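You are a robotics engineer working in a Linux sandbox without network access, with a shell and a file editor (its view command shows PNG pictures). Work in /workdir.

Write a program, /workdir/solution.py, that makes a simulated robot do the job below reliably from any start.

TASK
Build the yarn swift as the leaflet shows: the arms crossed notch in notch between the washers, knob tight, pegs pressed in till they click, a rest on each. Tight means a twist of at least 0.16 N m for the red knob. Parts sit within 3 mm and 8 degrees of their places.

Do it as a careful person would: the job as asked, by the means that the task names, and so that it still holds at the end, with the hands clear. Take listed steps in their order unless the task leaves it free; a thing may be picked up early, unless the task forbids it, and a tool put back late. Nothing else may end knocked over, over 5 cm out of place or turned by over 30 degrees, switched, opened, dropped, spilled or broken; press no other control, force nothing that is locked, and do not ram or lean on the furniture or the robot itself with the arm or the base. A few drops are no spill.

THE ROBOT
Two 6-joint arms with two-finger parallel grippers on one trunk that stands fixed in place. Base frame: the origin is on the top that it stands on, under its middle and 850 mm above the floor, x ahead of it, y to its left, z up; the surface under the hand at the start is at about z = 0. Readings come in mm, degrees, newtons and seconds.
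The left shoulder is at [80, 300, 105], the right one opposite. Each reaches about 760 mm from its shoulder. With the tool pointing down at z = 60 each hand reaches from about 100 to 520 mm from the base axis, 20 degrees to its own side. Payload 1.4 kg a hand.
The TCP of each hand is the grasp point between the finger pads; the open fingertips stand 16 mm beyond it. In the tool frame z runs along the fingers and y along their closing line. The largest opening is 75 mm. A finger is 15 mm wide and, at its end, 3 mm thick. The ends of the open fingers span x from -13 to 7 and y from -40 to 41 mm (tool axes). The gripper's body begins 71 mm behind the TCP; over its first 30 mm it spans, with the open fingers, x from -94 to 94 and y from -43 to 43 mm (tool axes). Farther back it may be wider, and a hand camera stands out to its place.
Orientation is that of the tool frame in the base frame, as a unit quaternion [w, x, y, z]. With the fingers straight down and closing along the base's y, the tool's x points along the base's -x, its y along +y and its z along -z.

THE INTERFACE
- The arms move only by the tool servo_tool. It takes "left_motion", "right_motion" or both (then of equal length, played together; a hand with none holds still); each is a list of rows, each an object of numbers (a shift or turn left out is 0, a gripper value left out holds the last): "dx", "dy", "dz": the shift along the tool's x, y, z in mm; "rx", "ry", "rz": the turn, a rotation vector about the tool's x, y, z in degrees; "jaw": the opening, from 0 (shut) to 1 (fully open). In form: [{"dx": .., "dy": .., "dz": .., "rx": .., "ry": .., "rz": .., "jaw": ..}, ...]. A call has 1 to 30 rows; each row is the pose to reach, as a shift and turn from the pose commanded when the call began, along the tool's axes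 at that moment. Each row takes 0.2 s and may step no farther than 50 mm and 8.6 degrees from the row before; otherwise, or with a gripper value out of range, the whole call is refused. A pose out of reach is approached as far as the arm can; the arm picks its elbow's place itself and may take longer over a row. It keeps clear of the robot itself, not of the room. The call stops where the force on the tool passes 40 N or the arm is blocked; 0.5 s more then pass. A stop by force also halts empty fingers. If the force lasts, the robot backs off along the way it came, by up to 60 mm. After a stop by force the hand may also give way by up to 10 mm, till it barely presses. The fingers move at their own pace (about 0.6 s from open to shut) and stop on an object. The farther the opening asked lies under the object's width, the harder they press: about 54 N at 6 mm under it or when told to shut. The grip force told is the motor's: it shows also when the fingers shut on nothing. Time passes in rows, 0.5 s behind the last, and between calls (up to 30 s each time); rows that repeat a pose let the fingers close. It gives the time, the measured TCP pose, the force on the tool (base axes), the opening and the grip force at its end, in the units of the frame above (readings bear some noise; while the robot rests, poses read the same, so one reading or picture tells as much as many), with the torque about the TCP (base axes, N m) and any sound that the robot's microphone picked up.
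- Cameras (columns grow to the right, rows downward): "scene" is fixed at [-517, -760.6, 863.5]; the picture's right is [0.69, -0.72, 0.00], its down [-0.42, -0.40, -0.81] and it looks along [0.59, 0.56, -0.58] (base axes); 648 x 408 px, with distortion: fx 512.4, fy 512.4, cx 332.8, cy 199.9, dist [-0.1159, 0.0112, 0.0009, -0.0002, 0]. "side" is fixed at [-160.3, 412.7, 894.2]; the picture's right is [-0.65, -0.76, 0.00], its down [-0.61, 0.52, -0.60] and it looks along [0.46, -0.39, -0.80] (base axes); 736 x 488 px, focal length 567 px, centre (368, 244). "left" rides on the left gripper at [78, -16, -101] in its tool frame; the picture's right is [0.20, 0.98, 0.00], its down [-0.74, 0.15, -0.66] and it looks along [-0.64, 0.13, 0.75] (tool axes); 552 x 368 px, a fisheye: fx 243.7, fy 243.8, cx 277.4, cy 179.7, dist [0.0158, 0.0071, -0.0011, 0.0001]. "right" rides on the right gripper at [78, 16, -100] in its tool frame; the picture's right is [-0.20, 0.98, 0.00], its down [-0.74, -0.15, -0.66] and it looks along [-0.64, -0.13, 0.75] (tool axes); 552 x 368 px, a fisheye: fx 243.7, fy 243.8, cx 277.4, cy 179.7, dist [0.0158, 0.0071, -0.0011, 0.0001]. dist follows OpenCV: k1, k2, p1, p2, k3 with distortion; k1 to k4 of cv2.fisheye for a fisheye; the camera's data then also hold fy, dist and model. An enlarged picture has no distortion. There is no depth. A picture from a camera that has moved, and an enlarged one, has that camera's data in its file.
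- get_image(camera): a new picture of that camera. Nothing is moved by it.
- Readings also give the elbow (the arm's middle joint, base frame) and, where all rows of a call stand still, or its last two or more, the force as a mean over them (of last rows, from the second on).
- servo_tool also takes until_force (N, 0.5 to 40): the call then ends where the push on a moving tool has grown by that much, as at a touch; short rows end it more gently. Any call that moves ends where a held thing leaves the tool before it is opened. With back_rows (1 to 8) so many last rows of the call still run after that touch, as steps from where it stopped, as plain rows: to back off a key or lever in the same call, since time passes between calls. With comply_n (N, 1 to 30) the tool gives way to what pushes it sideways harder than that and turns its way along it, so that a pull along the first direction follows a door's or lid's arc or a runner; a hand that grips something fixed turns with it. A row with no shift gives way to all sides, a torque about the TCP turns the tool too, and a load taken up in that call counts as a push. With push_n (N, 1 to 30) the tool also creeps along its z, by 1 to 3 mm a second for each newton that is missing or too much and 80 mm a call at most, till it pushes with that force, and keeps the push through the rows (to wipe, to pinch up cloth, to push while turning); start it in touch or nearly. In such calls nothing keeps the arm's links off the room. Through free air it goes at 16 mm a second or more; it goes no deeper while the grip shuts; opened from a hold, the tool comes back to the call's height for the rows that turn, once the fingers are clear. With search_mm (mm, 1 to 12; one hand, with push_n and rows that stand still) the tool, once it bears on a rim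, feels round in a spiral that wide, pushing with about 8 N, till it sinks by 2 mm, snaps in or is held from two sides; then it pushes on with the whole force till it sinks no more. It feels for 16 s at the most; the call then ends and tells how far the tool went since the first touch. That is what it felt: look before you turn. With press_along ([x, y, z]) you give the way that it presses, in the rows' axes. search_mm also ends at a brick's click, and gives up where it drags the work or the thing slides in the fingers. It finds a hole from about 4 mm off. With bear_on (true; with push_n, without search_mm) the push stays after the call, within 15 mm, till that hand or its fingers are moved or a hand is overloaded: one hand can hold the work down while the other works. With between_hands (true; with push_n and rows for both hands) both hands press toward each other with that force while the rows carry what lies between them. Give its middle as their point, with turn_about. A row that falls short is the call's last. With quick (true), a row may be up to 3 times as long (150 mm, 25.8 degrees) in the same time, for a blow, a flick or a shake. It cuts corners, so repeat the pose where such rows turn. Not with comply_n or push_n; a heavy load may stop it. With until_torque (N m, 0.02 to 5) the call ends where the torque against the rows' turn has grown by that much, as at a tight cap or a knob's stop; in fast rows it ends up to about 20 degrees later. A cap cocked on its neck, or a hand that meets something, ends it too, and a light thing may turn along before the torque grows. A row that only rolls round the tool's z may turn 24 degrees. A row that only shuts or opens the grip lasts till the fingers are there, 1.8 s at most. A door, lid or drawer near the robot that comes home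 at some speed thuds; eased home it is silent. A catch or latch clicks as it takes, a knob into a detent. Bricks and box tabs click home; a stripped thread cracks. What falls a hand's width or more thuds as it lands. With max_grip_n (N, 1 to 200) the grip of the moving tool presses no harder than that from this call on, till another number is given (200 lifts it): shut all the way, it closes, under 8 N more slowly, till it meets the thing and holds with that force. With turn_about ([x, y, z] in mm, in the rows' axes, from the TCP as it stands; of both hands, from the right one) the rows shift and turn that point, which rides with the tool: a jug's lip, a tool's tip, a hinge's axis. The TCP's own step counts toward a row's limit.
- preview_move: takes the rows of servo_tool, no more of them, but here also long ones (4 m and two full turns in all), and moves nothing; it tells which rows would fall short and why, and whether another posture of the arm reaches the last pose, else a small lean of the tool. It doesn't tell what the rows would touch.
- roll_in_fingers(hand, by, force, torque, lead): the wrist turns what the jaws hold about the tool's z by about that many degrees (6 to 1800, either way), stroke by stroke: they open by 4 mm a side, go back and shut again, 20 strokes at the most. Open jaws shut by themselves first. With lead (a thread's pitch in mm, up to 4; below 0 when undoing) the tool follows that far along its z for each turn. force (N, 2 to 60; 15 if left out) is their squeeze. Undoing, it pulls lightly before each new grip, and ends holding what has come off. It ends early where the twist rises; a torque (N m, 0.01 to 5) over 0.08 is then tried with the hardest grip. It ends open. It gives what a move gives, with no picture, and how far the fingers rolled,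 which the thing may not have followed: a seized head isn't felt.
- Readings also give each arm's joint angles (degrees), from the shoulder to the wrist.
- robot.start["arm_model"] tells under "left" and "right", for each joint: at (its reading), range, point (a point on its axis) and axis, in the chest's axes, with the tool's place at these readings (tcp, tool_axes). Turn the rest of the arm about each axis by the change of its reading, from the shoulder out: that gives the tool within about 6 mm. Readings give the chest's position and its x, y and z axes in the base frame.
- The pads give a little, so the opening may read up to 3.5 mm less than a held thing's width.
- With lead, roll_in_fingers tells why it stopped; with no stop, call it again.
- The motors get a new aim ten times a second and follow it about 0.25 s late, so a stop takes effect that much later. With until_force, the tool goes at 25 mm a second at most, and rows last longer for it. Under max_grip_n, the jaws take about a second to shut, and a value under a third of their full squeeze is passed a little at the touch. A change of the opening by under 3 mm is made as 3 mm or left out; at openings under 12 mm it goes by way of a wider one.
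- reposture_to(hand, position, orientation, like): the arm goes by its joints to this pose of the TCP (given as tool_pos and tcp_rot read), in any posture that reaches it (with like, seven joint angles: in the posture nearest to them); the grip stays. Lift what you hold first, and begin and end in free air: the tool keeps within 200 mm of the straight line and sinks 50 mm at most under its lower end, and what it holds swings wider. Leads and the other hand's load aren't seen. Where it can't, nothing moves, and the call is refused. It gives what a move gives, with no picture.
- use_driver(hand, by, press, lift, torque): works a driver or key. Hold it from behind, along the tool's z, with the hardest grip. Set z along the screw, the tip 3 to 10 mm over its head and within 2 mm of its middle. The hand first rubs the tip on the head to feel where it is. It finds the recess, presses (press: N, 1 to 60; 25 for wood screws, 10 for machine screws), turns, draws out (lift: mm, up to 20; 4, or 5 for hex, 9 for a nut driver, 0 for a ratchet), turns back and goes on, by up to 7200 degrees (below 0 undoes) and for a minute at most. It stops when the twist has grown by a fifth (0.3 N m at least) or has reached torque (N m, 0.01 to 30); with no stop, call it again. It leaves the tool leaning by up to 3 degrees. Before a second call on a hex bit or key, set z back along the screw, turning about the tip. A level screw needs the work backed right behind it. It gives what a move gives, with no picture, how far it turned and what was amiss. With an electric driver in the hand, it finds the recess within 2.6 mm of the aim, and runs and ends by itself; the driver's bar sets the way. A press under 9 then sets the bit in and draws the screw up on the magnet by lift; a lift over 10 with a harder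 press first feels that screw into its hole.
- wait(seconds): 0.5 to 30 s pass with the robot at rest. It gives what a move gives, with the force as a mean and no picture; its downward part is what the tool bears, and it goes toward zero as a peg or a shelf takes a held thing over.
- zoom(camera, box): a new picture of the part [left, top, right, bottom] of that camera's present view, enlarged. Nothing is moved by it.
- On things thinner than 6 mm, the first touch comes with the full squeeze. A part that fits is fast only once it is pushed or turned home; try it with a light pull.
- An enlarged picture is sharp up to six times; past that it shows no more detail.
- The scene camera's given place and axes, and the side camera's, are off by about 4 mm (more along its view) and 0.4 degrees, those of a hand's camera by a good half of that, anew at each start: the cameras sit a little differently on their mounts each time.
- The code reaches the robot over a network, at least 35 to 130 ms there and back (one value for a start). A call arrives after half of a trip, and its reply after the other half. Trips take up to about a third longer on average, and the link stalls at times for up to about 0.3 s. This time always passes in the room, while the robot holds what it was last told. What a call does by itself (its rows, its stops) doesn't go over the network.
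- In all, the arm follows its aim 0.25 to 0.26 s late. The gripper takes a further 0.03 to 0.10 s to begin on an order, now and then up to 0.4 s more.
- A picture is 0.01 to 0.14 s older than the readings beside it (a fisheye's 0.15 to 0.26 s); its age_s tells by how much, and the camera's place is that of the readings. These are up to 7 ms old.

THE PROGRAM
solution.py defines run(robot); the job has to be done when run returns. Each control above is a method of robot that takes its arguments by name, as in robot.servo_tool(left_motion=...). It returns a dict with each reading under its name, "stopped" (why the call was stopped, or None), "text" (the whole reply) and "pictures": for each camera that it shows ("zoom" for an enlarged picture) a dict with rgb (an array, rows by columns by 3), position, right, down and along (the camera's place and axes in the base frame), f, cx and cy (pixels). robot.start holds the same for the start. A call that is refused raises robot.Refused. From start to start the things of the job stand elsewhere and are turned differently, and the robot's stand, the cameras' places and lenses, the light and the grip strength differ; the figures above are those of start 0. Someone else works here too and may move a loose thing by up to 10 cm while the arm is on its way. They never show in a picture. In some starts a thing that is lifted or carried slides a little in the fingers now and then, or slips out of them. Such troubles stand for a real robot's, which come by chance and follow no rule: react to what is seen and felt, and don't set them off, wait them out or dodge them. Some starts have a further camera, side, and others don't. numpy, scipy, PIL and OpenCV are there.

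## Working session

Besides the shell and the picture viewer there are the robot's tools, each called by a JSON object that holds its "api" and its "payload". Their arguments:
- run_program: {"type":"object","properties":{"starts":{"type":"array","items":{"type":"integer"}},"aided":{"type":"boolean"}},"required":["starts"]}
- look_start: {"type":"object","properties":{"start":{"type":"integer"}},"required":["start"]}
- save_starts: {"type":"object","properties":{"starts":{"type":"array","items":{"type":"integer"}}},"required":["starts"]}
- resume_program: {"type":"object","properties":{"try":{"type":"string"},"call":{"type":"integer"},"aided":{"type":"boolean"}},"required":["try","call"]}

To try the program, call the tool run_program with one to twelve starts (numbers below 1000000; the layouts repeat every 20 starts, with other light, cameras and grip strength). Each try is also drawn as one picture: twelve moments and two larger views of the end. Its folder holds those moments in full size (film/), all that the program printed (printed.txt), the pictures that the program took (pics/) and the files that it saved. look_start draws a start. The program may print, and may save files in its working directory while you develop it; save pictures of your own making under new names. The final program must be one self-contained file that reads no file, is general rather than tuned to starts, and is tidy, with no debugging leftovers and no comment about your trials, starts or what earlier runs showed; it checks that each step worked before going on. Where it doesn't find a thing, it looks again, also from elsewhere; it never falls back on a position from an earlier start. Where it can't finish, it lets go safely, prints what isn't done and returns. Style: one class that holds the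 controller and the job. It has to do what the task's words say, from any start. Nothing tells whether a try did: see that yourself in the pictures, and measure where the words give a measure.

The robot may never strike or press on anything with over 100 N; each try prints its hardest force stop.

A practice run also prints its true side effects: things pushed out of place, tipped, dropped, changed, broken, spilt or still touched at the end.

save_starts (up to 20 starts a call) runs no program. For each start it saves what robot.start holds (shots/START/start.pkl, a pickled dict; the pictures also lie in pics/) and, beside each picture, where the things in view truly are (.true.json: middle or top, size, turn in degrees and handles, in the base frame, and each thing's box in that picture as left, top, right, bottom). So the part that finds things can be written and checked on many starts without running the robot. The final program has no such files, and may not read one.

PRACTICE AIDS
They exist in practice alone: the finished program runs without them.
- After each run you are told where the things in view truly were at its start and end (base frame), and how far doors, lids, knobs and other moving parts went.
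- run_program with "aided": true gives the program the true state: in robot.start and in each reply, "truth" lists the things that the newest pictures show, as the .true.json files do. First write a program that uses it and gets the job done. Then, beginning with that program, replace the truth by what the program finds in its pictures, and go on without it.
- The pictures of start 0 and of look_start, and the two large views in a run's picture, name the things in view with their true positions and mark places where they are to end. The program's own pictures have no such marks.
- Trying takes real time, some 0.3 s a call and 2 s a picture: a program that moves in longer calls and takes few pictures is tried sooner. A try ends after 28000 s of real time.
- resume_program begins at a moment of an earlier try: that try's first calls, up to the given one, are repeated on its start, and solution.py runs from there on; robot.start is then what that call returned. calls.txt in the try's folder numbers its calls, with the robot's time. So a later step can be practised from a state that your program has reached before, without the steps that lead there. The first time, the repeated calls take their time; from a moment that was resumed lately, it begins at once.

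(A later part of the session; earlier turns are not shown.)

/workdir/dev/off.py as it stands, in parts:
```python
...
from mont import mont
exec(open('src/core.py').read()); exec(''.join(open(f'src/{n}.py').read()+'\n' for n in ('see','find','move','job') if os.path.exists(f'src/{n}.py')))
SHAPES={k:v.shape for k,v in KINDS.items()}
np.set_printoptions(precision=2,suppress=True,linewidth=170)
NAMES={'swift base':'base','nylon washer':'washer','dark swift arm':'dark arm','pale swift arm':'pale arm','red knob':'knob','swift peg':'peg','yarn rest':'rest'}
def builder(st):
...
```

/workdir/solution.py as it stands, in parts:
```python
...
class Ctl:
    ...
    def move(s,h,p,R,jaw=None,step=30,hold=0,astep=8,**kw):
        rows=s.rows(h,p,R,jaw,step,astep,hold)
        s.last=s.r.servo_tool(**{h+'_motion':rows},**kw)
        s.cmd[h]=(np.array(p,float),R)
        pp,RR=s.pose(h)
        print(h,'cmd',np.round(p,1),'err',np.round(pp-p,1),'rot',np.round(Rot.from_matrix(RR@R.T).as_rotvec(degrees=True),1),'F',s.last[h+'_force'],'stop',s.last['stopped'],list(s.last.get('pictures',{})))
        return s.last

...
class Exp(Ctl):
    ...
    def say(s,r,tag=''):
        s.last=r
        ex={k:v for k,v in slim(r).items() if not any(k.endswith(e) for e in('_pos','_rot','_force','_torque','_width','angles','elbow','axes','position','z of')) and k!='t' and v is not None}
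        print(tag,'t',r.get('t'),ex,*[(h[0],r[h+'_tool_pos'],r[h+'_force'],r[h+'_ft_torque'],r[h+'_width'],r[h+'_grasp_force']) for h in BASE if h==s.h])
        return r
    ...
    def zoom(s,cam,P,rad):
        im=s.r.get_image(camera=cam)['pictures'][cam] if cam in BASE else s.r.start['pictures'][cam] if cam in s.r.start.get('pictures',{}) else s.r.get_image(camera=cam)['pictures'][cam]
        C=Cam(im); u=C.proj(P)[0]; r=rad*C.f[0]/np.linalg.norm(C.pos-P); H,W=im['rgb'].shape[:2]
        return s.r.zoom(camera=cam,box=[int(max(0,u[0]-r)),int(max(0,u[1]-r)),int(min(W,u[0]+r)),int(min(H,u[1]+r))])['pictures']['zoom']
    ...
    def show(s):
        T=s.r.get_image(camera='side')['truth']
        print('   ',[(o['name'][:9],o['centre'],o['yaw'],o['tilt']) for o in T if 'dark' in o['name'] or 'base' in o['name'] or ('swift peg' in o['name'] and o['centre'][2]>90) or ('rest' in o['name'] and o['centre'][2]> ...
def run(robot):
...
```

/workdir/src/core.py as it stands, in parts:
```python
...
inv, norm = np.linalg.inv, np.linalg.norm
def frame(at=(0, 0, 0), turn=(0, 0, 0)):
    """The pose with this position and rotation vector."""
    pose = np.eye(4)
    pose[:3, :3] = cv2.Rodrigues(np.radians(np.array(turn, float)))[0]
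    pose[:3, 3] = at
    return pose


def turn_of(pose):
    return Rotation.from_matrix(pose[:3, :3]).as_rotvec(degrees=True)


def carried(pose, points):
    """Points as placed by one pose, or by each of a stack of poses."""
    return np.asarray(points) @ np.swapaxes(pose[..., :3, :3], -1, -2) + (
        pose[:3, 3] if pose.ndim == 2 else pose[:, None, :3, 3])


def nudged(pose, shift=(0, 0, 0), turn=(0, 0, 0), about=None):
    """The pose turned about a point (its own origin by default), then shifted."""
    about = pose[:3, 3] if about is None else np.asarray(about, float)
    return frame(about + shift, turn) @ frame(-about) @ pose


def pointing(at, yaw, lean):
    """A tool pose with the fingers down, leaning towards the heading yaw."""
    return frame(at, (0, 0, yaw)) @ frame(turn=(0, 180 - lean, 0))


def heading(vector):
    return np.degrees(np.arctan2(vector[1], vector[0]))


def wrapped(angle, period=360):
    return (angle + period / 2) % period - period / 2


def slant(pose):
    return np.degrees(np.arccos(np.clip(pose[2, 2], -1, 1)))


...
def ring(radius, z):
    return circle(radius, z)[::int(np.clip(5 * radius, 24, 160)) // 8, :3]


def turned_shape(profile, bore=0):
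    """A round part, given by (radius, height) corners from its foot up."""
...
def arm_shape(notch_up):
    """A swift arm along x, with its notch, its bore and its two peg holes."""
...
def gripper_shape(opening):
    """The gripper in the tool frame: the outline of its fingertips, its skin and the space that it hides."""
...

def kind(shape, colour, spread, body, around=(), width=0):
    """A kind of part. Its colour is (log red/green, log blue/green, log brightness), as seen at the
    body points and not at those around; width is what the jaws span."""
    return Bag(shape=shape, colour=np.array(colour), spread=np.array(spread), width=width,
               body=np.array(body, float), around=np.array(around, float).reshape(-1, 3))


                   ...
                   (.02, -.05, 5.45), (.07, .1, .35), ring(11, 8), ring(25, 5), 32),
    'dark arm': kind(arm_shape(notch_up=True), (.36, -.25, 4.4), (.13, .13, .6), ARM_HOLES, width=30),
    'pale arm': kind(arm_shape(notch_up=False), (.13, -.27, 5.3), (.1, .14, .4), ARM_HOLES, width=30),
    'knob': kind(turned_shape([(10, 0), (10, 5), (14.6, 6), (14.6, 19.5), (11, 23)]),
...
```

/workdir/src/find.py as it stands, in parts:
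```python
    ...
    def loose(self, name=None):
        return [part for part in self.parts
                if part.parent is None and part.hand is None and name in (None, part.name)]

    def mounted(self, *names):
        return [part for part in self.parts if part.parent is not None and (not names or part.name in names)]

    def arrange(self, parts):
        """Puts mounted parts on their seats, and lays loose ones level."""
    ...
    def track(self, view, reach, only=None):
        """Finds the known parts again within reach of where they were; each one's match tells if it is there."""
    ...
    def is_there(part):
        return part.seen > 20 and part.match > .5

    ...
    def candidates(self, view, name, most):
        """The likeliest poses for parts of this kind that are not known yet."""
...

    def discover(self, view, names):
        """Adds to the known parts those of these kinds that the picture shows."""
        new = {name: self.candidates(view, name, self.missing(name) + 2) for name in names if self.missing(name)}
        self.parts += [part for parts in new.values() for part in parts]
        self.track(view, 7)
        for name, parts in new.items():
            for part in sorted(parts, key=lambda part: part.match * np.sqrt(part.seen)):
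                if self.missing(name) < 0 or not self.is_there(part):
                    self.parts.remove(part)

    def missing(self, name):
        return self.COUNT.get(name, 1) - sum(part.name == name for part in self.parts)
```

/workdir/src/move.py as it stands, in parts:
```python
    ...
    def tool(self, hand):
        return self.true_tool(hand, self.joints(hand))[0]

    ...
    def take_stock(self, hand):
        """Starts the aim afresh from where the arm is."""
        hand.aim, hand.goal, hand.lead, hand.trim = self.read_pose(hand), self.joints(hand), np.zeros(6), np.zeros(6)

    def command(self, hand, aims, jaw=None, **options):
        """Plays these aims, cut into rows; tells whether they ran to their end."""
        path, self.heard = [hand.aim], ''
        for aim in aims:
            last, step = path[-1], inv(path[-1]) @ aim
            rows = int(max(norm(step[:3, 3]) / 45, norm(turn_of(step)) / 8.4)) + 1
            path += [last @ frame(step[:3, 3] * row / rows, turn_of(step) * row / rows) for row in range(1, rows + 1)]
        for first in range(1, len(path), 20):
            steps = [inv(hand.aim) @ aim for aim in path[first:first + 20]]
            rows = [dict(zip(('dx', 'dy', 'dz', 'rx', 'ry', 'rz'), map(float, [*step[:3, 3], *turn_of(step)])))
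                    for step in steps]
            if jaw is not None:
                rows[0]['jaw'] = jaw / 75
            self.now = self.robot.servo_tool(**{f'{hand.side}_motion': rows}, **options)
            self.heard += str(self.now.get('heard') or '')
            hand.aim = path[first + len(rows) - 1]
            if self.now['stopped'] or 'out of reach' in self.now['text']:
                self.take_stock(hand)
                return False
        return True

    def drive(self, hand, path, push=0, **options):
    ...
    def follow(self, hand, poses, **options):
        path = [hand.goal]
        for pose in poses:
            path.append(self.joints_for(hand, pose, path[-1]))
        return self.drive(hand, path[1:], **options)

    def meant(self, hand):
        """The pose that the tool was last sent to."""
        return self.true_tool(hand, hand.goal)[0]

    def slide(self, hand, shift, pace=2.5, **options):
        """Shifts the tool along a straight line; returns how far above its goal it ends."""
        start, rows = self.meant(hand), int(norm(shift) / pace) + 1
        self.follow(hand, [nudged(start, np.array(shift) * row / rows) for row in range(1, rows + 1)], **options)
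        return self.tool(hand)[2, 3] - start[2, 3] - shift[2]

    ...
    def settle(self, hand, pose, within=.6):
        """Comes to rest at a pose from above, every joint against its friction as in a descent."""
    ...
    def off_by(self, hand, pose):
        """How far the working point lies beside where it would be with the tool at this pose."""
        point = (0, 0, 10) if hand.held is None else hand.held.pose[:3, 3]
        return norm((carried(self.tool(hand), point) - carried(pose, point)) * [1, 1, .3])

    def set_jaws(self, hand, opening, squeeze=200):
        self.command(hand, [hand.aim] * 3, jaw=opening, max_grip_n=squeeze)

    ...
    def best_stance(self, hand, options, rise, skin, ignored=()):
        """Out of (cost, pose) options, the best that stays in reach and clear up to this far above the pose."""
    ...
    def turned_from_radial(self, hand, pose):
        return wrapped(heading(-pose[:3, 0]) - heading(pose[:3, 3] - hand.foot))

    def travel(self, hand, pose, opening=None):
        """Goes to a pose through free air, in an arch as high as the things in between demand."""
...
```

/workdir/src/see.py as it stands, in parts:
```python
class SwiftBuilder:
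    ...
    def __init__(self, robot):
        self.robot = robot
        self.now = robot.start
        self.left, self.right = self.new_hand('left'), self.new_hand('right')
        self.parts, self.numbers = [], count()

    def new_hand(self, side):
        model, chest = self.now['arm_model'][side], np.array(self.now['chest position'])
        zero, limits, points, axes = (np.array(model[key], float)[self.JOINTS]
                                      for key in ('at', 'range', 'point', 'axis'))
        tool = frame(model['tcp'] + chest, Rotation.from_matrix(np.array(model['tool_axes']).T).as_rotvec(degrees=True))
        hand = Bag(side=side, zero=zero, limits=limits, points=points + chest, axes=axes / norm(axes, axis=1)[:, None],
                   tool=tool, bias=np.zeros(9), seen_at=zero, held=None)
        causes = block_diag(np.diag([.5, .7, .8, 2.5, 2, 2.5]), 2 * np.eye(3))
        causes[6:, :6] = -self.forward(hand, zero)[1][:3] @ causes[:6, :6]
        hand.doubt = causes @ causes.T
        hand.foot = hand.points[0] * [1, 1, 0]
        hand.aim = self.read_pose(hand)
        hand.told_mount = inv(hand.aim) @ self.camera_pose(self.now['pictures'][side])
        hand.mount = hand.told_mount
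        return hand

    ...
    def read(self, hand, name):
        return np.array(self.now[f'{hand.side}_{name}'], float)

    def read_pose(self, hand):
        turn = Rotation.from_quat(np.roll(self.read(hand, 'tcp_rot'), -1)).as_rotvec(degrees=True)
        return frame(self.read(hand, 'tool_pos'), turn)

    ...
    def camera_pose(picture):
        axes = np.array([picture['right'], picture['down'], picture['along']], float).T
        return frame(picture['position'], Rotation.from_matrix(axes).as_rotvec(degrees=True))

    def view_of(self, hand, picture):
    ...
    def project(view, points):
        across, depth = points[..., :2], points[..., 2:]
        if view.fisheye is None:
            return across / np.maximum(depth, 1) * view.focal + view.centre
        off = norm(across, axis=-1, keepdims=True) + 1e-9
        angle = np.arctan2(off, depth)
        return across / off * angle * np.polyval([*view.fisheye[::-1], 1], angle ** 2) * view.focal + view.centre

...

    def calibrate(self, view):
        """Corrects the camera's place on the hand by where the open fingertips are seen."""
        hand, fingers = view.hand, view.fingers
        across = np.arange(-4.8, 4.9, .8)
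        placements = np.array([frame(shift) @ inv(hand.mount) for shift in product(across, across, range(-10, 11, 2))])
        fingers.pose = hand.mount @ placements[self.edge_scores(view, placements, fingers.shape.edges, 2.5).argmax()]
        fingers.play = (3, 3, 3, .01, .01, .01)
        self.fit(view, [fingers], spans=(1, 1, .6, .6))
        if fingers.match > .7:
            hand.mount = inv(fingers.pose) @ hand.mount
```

```bash
cd /workdir; python3 - <<'E'
import re
s=open('src/move.py').read()
s=s.replace("""            if self.now['stopped'] or 'out of reach' in self.now['text']:
                self.take_stock(hand)
                return False
        return True
""","""            if 'out of reach' in self.now['text']:
                self.now = self.robot.reposture_to(hand=hand.side, position=self.now[f'{hand.side}_tool_pos'],
                                                   orientation=self.now[f'{hand.side}_tcp_rot'])
            elif 'measured' not in (self.now['stopped'] or ''):
                continue
            self.take_stock(hand)
            return False
        return True
""")
s=s.replace('''        """How far the working point lies beside where it would be with the tool at this pose."""
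        point = (0, 0, 10) if hand.held is None else hand.held.pose[:3, 3]
        return norm((carried(self.tool(hand), point) - carried(pose, point)) * [1, 1, .3])
''','''        """How far the fingertips, or what they hold, lie beside where they would be with the tool at this pose."""
        points = [(0, 0, 10)] if hand.held is None else carried(hand.held.pose, KINDS[hand.held.name].guides)
        return norm((carried(self.tool(hand), points) - carried(pose, points)) * [1, 1, .3], axis=1).max()
''')
open('src/move.py','w').write(s)

s=open('src/core.py').read()
a=s.index('def kind(')
s=s[:a]+'''def kind(shape, colour, spread, body, around=(), guides=((0, 0, 0),), **handling):
    """A kind of part.

    Its colour is (log red/green, log blue/green, log brightness), seen at the body points and not at
    those around. The guides are its points that must line up when it is put on. For handling: the jaws
    span its width at the point spot, depth beyond the TCP, coming from rise above at one of the leans.
    """
    return Bag(shape=shape, colour=np.array(colour), spread=np.array(spread), body=np.array(body, float),
               around=np.array(around, float).reshape(-1, 3), guides=guides, **handling)


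ARM = dict(body=[(0, 0, 14), (-112, 0, 18), (112, 0, 18)], guides=[(-30, 0, 0), (30, 0, 0)],
           width=30, spot=(33, 0, 10), depth=10, rise=22, leans=(25, 32, 39), squeeze=200)
KINDS = {
    'base': kind(turned_shape([(70, 1), (70.2, 8.5), (66.3, 11), (66, 14), (20, 15), (18, 49), (17, 50), (5, 50),
                               (5, 86), (4, 87.5), (4, 99), (3, 101)]),
                 (.36, -.47, 4.8), (.11, .12, .6), [(0, 0, 30), *ring(58, 12), *ring(35, 12)], ring(84, 5)),
    'washer': kind(turned_shape([(16, 0), (16, 9)], bore=5.45),
                   (.02, -.05, 5.45), (.07, .1, .35), ring(11, 8), ring(25, 5),
                   width=32, spot=(0, 0, 7.5), depth=10.5, rise=16, leans=(25, 32, 18, 39), squeeze=30),
    'dark arm': kind(arm_shape(notch_up=True), (.36, -.25, 4.4), (.13, .13, .6), **ARM),
    'pale arm': kind(arm_shape(notch_up=False), (.13, -.27, 5.3), (.1, .14, .4), **ARM),
    'knob': kind(turned_shape([(10, 0), (10, 5), (14.6, 6), (14.6, 19.5), (11, 23)]),
                 (1., -.05, 4.4), (.35, .13, .7), ring(8, 12), ring(26, 12),
                 width=29, spot=(0, 0, 13.5), depth=6, rise=26, leans=(25, 32, 18, 39), squeeze=30),
    'peg': kind(turned_shape([(3, 0), (3.9, 1.5), (3.9, 11), (6.95, 11), (6.95, 92), (3.5, 99)]),
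                (.45, -.6, 4.4), (.13, .16, .7), [(0, 0, z) for z in (50, 16, 28, 40, 62, 74, 86, 94)],
                [(0, 0, -8), (0, 0, 114), *[(0, y, z) for y in (-14, 14) for z in (30, 55, 80)]],
                width=14, spot=(0, 0, 80), depth=4, rise=36, leans=(15, 22, 29), squeeze=200),
    'rest': kind(turned_shape([(19, 0), (19, 9), (11.5, 16)], bore=7.6),
                 (-.75, -.04, 4.6), (.35, .13, .7), ring(14, 9), ring(28, 6),
                 width=38, spot=(0, 0, 7.5), depth=10.5, rise=22, leans=(22, 29, 36), squeeze=30),
}
'''
open('src/core.py','w').write(s)

s=open('src/see.py').read()
s=s.replace("""        hand.aim = self.read_pose(hand)
        hand.told_mount = inv(hand.aim) @ self.camera_pose(self.now['pictures'][side])
        hand.mount = hand.told_mount
""","""        self.take_stock(hand)
        hand.mount = hand.told_mount = inv(hand.aim) @ self.camera_pose(self.now['pictures'][side])
        hand.first_view = self.view_of(hand, self.now['pictures'][side])
""")
s=s.replace("""        self.now = robot.start
""","""        self.now, self.heard = robot.start, ''
""")
open('src/see.py','w').write(s)
E
cat > src/job.py <<'E'
    # Looking round

    VIEWPOINTS = [((230, 300, 168), 0, 0), ((330, 280, 165), 0, 20), ((215, 140, 168), -48, 0),
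                  ((275, 20, 170), -52, 20), ((330, 130, 190), -30, 25), ((200, 10, 190), -65, 20),
                  ((260, 390, 160), 20, 5), ((380, -20, 200), -45, 35)]

    def viewpoint(self, hand, number):
        (x, y, z), yaw, lean = self.VIEWPOINTS[number]
        side = np.sign(hand.foot[1])
        return pointing((x, side * y, z), side * yaw, lean)

    def picture(self, hand, points=None):
        """A new view from a hand's camera: all of it, or enlarged round these points of the room."""
        if points is None:
            return self.view_of(hand, self.robot.get_image(camera=hand.side)['pictures'][hand.side])
        pixels = self.project(hand.first_view, carried(inv(self.tool(hand) @ hand.mount), points))
        half = np.clip(np.ptp(pixels, axis=0).max() / 2 + 12, 46, 130)
        middle = np.clip((pixels.min(0) + pixels.max(0)) / 2, half, np.array(hand.first_view.image.shape[1::-1]) - half)
        box = [int(edge) for edge in (*(middle - half), *(middle + half))]
        return self.view_of(hand, self.robot.zoom(camera=hand.side, box=box)['pictures']['zoom'])

    def survey(self):
        for hand, names in ((self.left, ['dark arm', 'pale arm', 'washer', 'knob']), (self.right, ['rest', 'peg'])):
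            self.slide(hand, (-15, 0, 15), pace=15)
            self.travel(hand, self.viewpoint(hand, 0), 75)
            self.calibrate(self.picture(hand, carried(self.tool(hand), gripper_shape(75).edges[:, :3])))
            if hand is self.left:
                self.discover(hand.first_view, names[:2])
            self.search(hand, names + ['base'], self.missing)
            self.park(hand)

    def search(self, hand, names, wanted):
        """Looks from one viewpoint after another for as long as one of these kinds is wanted."""
        for number in range(len(self.VIEWPOINTS)):
            if not any(wanted(name) for name in names):
                return
            options = [(up, nudged(self.viewpoint(hand, number), (0, 0, up))) for up in (0, 40)]
            pose = self.best_stance(hand, options, 0, gripper_shape(100).skin)[1] if number else options[0][1]
            if pose is not None:
                self.travel(hand, pose)
                view = self.picture(hand)
                self.discover(view, names)
                self.discover(view, names)

    def park(self, hand):
        if norm(self.meant(hand) - self.viewpoint(hand, 0)) > 25:
            self.travel(hand, self.viewpoint(hand, 0))

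    def spot(self, hand, part):
        """Looks whether a part is still about where it was, and finds it anew if it is in the picture."""
        view = self.picture(hand)
        self.track(view, 10)
        if not self.is_there(part):
            self.track(view, 45, [part])
            if not self.is_there(part):
                self.relocate(view, part)
            self.track(view, 6)
        return self.is_there(part)

    def relocate(self, view, part):
        start, others = part.pose, self.parts
        self.parts = [other for other in others if other is not part and (other.parent is None or part.name != 'base')]
        guesses, self.parts = self.candidates(view, part.name, 3), others
        for guess in guesses:
            part.pose, part.attitude = guess.pose, guess.attitude
            self.track(view, 10, [part])
            if self.is_there(part):
                return
        part.pose = start

    @property
    def base(self):
        return next(part for part in self.parts if part.name == 'base')

    # Planning the steps

    @staticmethod
    def grip(name, yaw, lean):
        """The tool's pose on a part, in the part's frame."""
        sort = KINDS[name]
        return frame(turn=(0, 0, yaw)) @ pointing(sort.spot, 0, lean) @ frame((0, 0, -sort.depth))

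    def places(self, name):
        """The free places for such a part: its parent, where its foot goes there, and how far above it enters."""
        if name == 'peg':
            places = [Bag(parent=arm, at=(x, 0, 7), entry=11)
                      for arm in self.mounted('dark arm', 'pale arm') for x in (-112, 112)]
        elif name == 'rest':
            places = [Bag(parent=peg, at=(0, 0, 11), entry=88) for peg in self.mounted('peg')]
        else:
            z = {'washer': 77 if self.mounted('washer') else 50, 'knob': 94.5}.get(name, 59)
            return [Bag(parent=self.base, at=(0, 0, z), entry=(92 if name == 'pale arm' else 101) - z)]
        return [place for place in places if not any(
            part.parent is place.parent and norm(part.seat[:3, 3] - place.at) < 50 for part in self.mounted(name))]

    def lean_cost(self, hand, pose, best=0):
        return ((self.turned_from_radial(hand, pose) - best) / 45) ** 2

    def pick_stance(self, hand, part, lean):
        sort = KINDS[part.name]
        yaws = (0, 180) if 'arm' in part.name else range(0, 360, 15)
        poses = [part.pose @ self.grip(part.name, yaw, lean) for yaw in yaws]
        options = [(self.lean_cost(hand, pose), pose) for pose in poses if abs(self.turned_from_radial(hand, pose)) < 130]
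        return self.best_stance(hand, options, sort.rise + 25, gripper_shape(sort.width + 18).skin, [part])

    def put_stance(self, hand, name, held, place):
        """The cost and tool pose for putting a part, held so in the tool frame, on this place."""
        yaws, best = np.arange(0, 360, 7.5), 0
        if name == 'pale arm':
            yaws = heading(self.mounted('dark arm')[0].pose[:, 0]) + np.array([-90, 90])
        if name == 'dark arm':
            best = -45 * np.sign(hand.foot[1])
        at = carried(place.parent.pose, place.at)
        poses = [frame(at, (0, 0, yaw)) @ inv(held) for yaw in yaws]
        options = [(self.lean_cost(hand, pose, best) * (1 + 3 * bool(best)) + norm(at - hand.foot) / 100, pose)
                   for pose in poses if abs(self.turned_from_radial(hand, pose)) < 80]
        skin, ignored = gripper_shape(KINDS[name].width + 10).skin, [place.parent]
        if place.parent is self.base:
            ignored += self.mounted()
        if 'arm' in name:
            skin = np.vstack([skin, carried(held, KINDS[name].shape.skin)])
        return self.best_stance(hand, options, place.entry + 14, skin, ignored)

    def best_place(self, hand, name, held):
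        return min(((*self.put_stance(hand, name, held, place), place) for place in self.places(name)),
                   key=lambda option: option[0])

    def plan(self, name):
        """The cheapest way to mount a part of this kind, as (cost, hand, part, lean)."""
        best = np.inf, None, None, None
        for part in sorted(self.loose(name), key=lambda part: norm(part.pose[:3, 3] - self.base.pose[:3, 3])):
            for hand, (rank, lean) in product((self.left, self.right), enumerate(KINDS[name].leans)):
                if rank < best[0] and norm(part.pose[:3, 3] - hand.foot) < 540:
                    cost = self.best_place(hand, name, inv(self.grip(name, 0, lean)))[0]
                    if cost < np.inf:
                        cost += self.pick_stance(hand, part, lean)[0] + 2 * rank
                    best = min(best, (cost, hand, part, lean), key=lambda option: option[0])
            if best[0] < np.inf:
                break
        return best

    # Handling

    def holds(self, hand, name):
        return abs(self.read(hand, 'width') - KINDS[name].width) < 5 and self.read(hand, 'grasp_force') > 3

    def line_up(self, hand, goal, watched, points, within):
        """Settles at the goal, a function of the parts' poses, till a close look agrees."""
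        for _ in range(5):
            self.settle(hand, goal(), within * .7)
            self.track(self.picture(hand, points()), 4, watched)
            if not self.is_there(watched[0]):
                return False
            if self.off_by(hand, goal()) < within:
                break
        return True

    def fetch(self, hand, part, lean):
        """Picks a loose part up; tells whether the hand holds it."""
        sort = KINDS[part.name]
        for _ in range(3):
            pose = self.pick_stance(hand, part, lean)[1]
            if pose is None:
                return False
            grip = inv(part.pose) @ pose
            self.travel(hand, nudged(pose, (0, 0, sort.rise + 25)), sort.width + 18)
            if not self.spot(hand, part):
                self.parts.remove(part)
                return False
            if norm((part.pose @ grip - pose)[:3, 3]) < 18:
                break
        points = part.shape.skin[np.abs(part.shape.skin[:, 0]) < 60]
        if not self.line_up(hand, lambda: nudged(part.pose @ grip, (0, 0, sort.rise)), [part],
                            lambda: carried(part.pose, points), 1.5):
            return False
        self.slide(hand, (0, 0, (part.pose @ grip - self.tool(hand))[2, 3]))
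        self.set_jaws(hand, 0, sort.squeeze)
        if self.holds(hand, part.name):
            hand.held, part.hand, part.pose, part.play = part, hand, inv(grip), self.HELD
            self.slide(hand, (0, 0, 14), pace=4)
            self.slide(hand, (0, 0, sort.rise), pace=10)
        return self.still_held(hand)

    def still_held(self, hand):
        if hand.held and self.holds(hand, hand.held.name):
            return True
        if hand.held:
            self.parts.remove(hand.held)
        hand.held = None
        self.set_jaws(hand, 60)
        self.slide(hand, (0, 0, 25), pace=10)
        return False

    def put(self, hand):
        """Puts the held part on its place; tells whether it was let go there."""
        part = hand.held
        for attempt in range(6):
            _, pose, place = self.best_place(hand, part.name, part.pose)
            if pose is None:
                return False
            yaw, parent = heading((pose @ part.pose)[:, 0]), place.parent

            def above(up):
                turn = yaw
                if part.name == 'pale arm':
                    turn += wrapped(heading(self.mounted('dark arm')[0].pose[:, 0]) - yaw, 90)
                return frame(carried(parent.pose, np.add(place.at, (0, 0, up))), (0, 0, turn)) @ inv(part.pose)

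            def points():
                return np.vstack([carried(parent.pose, np.add(place.at, ring(22, 0))),
                                  carried(self.tool(hand) @ part.pose, ring(22, 10))])

            self.travel(hand, above(place.entry + 14))
            if not self.still_held(hand):
                return False
            if not self.spot(hand, self.base):
                continue
            if self.off_by(hand, above(place.entry + 14)) > 25:
                continue
            if not self.line_up(hand, lambda: above(place.entry + 5), [parent, part, self.base, *self.mounted()],
                                points, .6 if part.name == 'peg' else 1):
                continue
            if not self.still_held(hand):
                return False
            if self.insert(hand, part, place, above):
                part.seat = frame(place.at, (0, 0, heading((inv(parent.pose) @ self.tool(hand) @ part.pose)[:, 0])))
                hand.held, part.hand, part.parent, part.play = None, None, parent, self.SEATED[part.name]
                self.arrange([part])
                self.set_jaws(hand, KINDS[part.name].width + 14)
                self.slide(hand, (0, 0, max(place.entry, KINDS[part.name].rise) + 8), pace=8)
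                return True
        return False

    SEATED = {'washer': (.6, .6, .6, 1, 1, 1), 'knob': (1, 1, 1, 2, 2, 1), 'peg': (2, 2, 2, 3, 3, 1),
              'rest': (2, 2, 2, 3, 3, 1), 'dark arm': (.8, .8, .8, 1, 3, 3), 'pale arm': (.8, .8, .8, 1, 3, 3)}

    def insert(self, hand, part, place, above):
        """Lowers the held part from over its entry on to its seat; backs out if it does not go in."""
        if part.name == 'peg':
            return self.press_peg(hand, above)
        height = self.tool(hand)[2, 3] - above(0)[2, 3]
        first = min(height - place.entry + 10, height + 1)
        if self.slide(hand, (0, 0, -first)) > 5:
            self.slide(hand, (0, 0, first + 5))
            return False
        if height > first:
            self.slide(hand, above(7 if part.name == 'rest' else .5)[:3, 3] - self.meant(hand)[:3, 3])
        return True

    def press_peg(self, hand, above):
        self.slide(hand, (0, 0, above(3)[2, 3] - self.tool(hand)[2, 3]))
        for push in range(4, 34, 3):
            pose = nudged(self.meant(hand), (0, 0, self.tool(hand)[2, 3] - self.meant(hand)[2, 3]))
            self.follow(hand, [pose] * 2, push=push)
            if self.heard:
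                self.follow(hand, [self.tool(hand)] * 2)
                return True
        self.slide(hand, (0, 0, 25))
        return False

    def mount(self, name):
        for _ in range(8):
            for hand in (self.left, self.right)[::1 if name not in ('peg', 'rest') else -1]:
                self.search(hand, [name], lambda name: not self.loose(name))
            _, hand, part, lean = self.plan(name)
            if hand is None:
                if not self.loose(name) or not self.turn_cross(name):
                    break
                continue
            self.park(self.right if hand is self.left else self.left)
            if self.fetch(hand, part, lean) and self.put(hand):
                self.spot(hand, self.base)
                return
        raise RuntimeError(f'the {name} could not be mounted')

    def turn_cross(self, name):
        return False

    def tighten(self):
        pass

    STEPS = ['washer', 'dark arm', 'pale arm', 'washer', 'knob', 'tighten'] + ['peg'] * 4 + ['rest'] * 4

    def build(self):
        self.survey()
        for step in self.STEPS:
            self.do(step)

    def do(self, step):
        if step == 'tighten':
            self.tighten()
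        else:
            self.mount(step)


def run(robot):
    SwiftBuilder(robot).build()
E
cat > dev/build.sh <<'E'
#!/bin/bash
# dev/build.sh [final] : concatenates the sources; without "final" the logging patch is appended (stdin: extra code)
cd /workdir
{ cat src/core.py; echo; echo; cat src/see.py; for n in find move job; do echo; cat src/$n.py; done
  if [ "$1" != final ]; then echo; echo; cat dev/log.py; cat; fi; } > solution.py
python3 -m py_compile solution.py
E
chmod +x dev/build.sh
cat > dev/log.py <<'E'
# ---- dev logging
import pickle, traceback, time, base64, zlib, copy
NAMES={'swift base':'base','nylon washer':'washer','dark swift arm':'dark arm','pale swift arm':'pale arm','red knob':'knob','swift peg':'peg','yarn rest':'rest'}
LOG=[]; VIEWS=[]; STOP=[None]; RESUME=[None]; SAVED={}
np.set_printoptions(precision=1,suppress=True,linewidth=200)
def say(*a): LOG.append(' '.join(str(x) for x in a))
class Spy:
    def __init__(s,r): s.r=r; s.start=r.start; s.Refused=r.Refused; s.n=0; s.truth=r.start.get('truth') or []
    def __getattr__(s,k):
        def f(**kw):
            out=getattr(s.r,k)(**kw); s.n+=1
            if out.get('truth') and out.get('pictures'): s.truth=out['truth']
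            if out.get('stopped') or out.get('heard') or 'out of reach' in out.get('text',''): say('      !',s.n,k,out.get('stopped'),out.get('heard'),[v for kk,v in out.items() if 'out of reach' in kk])
            return out
        return f
def state(b):
    ps=[{k:(v.side if k=='hand' and v else v.number if k=='parent' and v else v) for k,v in vars(p).items() if k!='shape'} for p in b.parts]
    hs={h.side:{k:(v.number if k=='held' and v else Bag(focal=v.focal,centre=v.centre,fisheye=v.fisheye) if k=='first_view' else v) for k,v in vars(h).items()} for h in(b.left,b.right)}
    return copy.deepcopy(dict(parts=ps,hands=hs,now={k:v for k,v in b.now.items() if k not in('pictures','truth','text')},extra={k:v for k,v in vars(b).items() if k not in('robot','now','left','right','parts','numbers')}))
def restore(st,robot):
    st=copy.deepcopy(st); b=SwiftBuilder.__new__(SwiftBuilder); b.robot=robot; b.now=st['now']; b.numbers=count(1000); vars(b).update(st['extra'])
    b.parts=[Bag(**p,shape=KINDS[p['name']].shape) for p in st['parts']]; N={p.number:p for p in b.parts}
    for s,h in st['hands'].items():
        h=Bag(**h); h.held=N.get(h.held); h.first_view.image=np.zeros((368,552,3),np.float32); setattr(b,s,h)
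    for p in b.parts: p.hand=getattr(b,p.hand) if p.hand else None; p.parent=N.get(p.parent)
    return b
def wrap(name,after=None,before=None):
    f=getattr(SwiftBuilder,name)
    def g(self,*a,**k):
        if before: before(self,*a,**k)
        r=f(self,*a,**k)
        if after: after(self,r,*a,**k)
        return r
    setattr(SwiftBuilder,name,g)
def truths(b,name): return [(o,frame(o['centre'])) for o in b.robot.truth if NAMES.get(o['name'])==name]
def room(b,p): return p.pose if p.hand is None else b.tool(p.hand)@p.pose
def tru(b,p):
    c=carried(room(b,p),(p.shape.low+p.shape.high)/2); T=[o for o,_ in truths(b,p.name)]
    if not T: return None,c
    return min(T,key=lambda o:norm(o['centre']-c)),c
def after_track(b,r,view,reach,only=None):
    s=''
    for p in b.parts:
        if p.seen>20 or (only and p is only[0]):
            o,c=tru(b,p); s+=' %s%s%d/%d'%('*' if p.hand else '^' if p.parent else '',p.name[:3],p.match*100,p.seen)
            if o and (p.hand or p.name=='base' or (only and p is only[0])): s+=str(c-o['centre']).replace(' ',',').replace(',,',',').replace('[,','[')
    say('    track',b.robot.n,'Z' if view.fisheye is None else 'F',reach,s)
def after_picture(b,r,hand,points=None):
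    VIEWS.append(dict(n=b.robot.n,side=hand.side,state=state(b),truth=b.robot.truth))
def fr(b,h): return 'F',b.read(h,'force'),'T',np.array2string(b.read(h,'ft_torque'),precision=2),'w',b.read(h,'width'),b.read(h,'grasp_force')
wrap('track',after_track); wrap('picture',after_picture)
wrap('settle',lambda b,r,h,pose,within=.6:say('    settle',b.robot.n,'off %.1f'%b.off_by(h,pose),'trim',h.trim))
wrap('slide',lambda b,r,h,shift,*a,**k:say('    slide',b.robot.n,np.array(shift,float),'short %.1f'%r,'lat',(b.tool(h)-b.meant(h))[:2,3],*fr(b,h)))
wrap('travel',lambda b,r,h,pose,*a:say('   travel',b.robot.n,h.side,pose[:3,3],'yaw %.0f lean %.0f'%(heading(-pose[:3,0]),180-slant(pose)),r,'err',(b.tool(h)-pose)[:3,3]))
wrap('set_jaws',lambda b,r,h,*a:say('    jaws',b.robot.n,a,*fr(b,h)))
wrap('follow',lambda b,r,h,poses,**k:k.get('push') and say('    push',b.robot.n,k['push'],(b.tool(h)-b.meant(h))[:3,3],turn_of(b.tool(h)@inv(b.meant(h))),'z %.1f'%b.tool(h)[2,3],*fr(b,h),b.heard))
wrap('calibrate',lambda b,r,v:say('  calibrate',v.hand.side,'%.2f'%v.fingers.match,(inv(v.hand.told_mount)@v.hand.mount)[:3,3]))
wrap('discover',lambda b,r,v,n:say('   discover missing',[(k,b.missing(k)) for k in n if b.missing(k)]))
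wrap('plan',lambda b,r,n:say('  plan',n,'%.1f'%r[0],r[1] and r[1].side,r[2] and r[2].pose[:3,3],r[3]))
for _n in('fetch','put','insert','line_up','spot','turn_cross'): wrap(_n,lambda b,r,*a,_n=_n,**k:say('  ',_n,b.robot.n,r))
def before_do(b,step):
    k=len(SAVED); SAVED[k]=(b.robot.n,step,state(b)); say('STEP',k,step,'call',b.robot.n,'t',b.now['t'])
    if STOP[0]==k: raise KeyboardInterrupt
wrap('do',None,before_do)
def run(robot):
    spy=Spy(robot); t0=time.time()
    try:
        if RESUME[0]:
            k,n,st=pickle.loads(zlib.decompress(base64.b64decode(RESUME[0]))); b=restore(st,spy); spy.n=n
            SAVED.update({i:None for i in range(k)})
            for step in b.STEPS[k:]: b.do(step)
        else: b=SwiftBuilder(spy); b.build()
    except KeyboardInterrupt: pass
    except BaseException: say(traceback.format_exc()); print(traceback.format_exc()[-600:])
    say('END',spy.n,'real %.0f'%(time.time()-t0)); print('calls',spy.n,'steps',len(SAVED),'real %.0f'%(time.time()-t0))
    open('log.txt','w').write('\n'.join(LOG)+'\n'); pickle.dump(dict(views=VIEWS,saved=SAVED),open('log.pkl','wb'))
E
echo "STOP[0]=5" | dev/build.sh
```

```text
(no output)
```

{"api": "run_program", "payload": {"starts": [0], "aided": true}}

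```text
start 0: the program ran to its end; ended at 465 s after 215 calls; force stops 0; side effects: sw lower is still touched; picture: runs/022_start0/film.png
truly, at the start (base frame, mm): swift base middle [285.0, -20.0, 50.0], turned 0.0 degrees; dark swift arm middle [320.0, 285.0, 17.0], turned -90.0 degrees; nylon washer middle [251.0, 373.0, 13.0], turned -90.0 degrees; yarn rest middle [265.0, -226.0, 16.0], turned -90.0 degrees; yarn rest middle [265.0, -290.0, 16.0], turned -90.0 degrees; pale swift arm middle [395.0, 285.0, 17.0], turned -90.0 degrees; nylon washer middle [254.0, 288.0, 13.0], turned -18.0 degrees; yarn rest middle [265.0, -354.0, 16.0], turned -90.0 degrees; yarn rest middle [258.0, -409.0, 16.0], turned -15.0 degrees; swift peg middle [345.0, -226.0, 67.0], turned -90.0 degrees; swift peg middle [345.0, -290.0, 67.0], turned -90.0 degrees; swift peg middle [345.0, -354.0, 67.0], turned -90.0 degrees; swift peg middle [345.0, -418.0, 67.0], turned -90.0 degrees; red knob middle [235.0, 195.0, 20.0], turned -90.0 degrees; peg board middle [305.0, -322.0, 14.0], turned -90.0 degrees; arm board middle [305.0, 285.0, 4.0], turned -90.0 degrees
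truly, at the end (base frame, mm): swift base middle [285.0, -20.0, 50.0], turned 0.0 degrees; dark swift arm middle [360.0, 25.0, 181.0], turned -43.0 degrees; nylon washer middle [251.0, 373.0, 13.0], turned -90.0 degrees; yarn rest middle [265.0, -226.0, 16.0], turned -90.0 degrees; yarn rest middle [265.0, -290.0, 16.0], turned -90.0 degrees; pale swift arm middle [395.0, 285.0, 17.0], turned -90.0 degrees; nylon washer middle [285.0, -20.0, 55.0], turned -101.0 degrees; yarn rest middle [265.0, -354.0, 16.0], turned -90.0 degrees; yarn rest middle [258.0, -409.0, 16.0], turned -15.0 degrees; swift peg middle [345.0, -226.0, 67.0], turned -90.0 degrees; swift peg middle [345.0, -290.0, 67.0], turned -90.0 degrees; swift peg middle [345.0, -354.0, 67.0], turned -90.0 degrees; swift peg middle [345.0, -418.0, 67.0], turned -90.0 degrees; red knob middle [235.0, 195.0, 20.0], turned -90.0 degrees; parcel scale tare button middle [564.0, -145.0, 19.0], slid to -0.0 (shut 0.0, open 2.0); label printer power switch middle [590.0, -260.0, 73.0], turned to -7.0 degrees (shut -7.0, open 7.0)
truly, parts that move: eyelet press ram slides from 0 (shut) to 22 (open) mm: -0 at the start, -0 to -0 on the way, -0 at the end; parcel scale tare button slides from 0 (shut) to 2 (open) mm: -0 at the start, -0 to -0 on the way, -0 at the end; label printer power switch turns from -7 (shut) to 7 (open) degrees: -7 at the start, -7 to -7 on the way, -7 at the end
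ide}_tool_pos'],
               ~~~~~~~~~~~~~~~~~~~~~~~^^^^^^^^^^^^^^^^^^^^^^^^^^^^^^^^^^^^^^^^^^^^^^^^^^^^^^^^^^^^
                                       orientation=self.now[f'{hand.side}_tcp_rot'])
                                       ^^^^^^^^^^^^^^^^^^^^^^^^^^^^^^^^^^^^^^^^^^^^^
  File "solution.py", line 1004, in f
    out=getattr(s.r,k)(**kw); s.n+=1
           ~~~~~~~~~~~~^^
Refused: it found no way there; nothing moved

calls 214 steps 2 real 811
```

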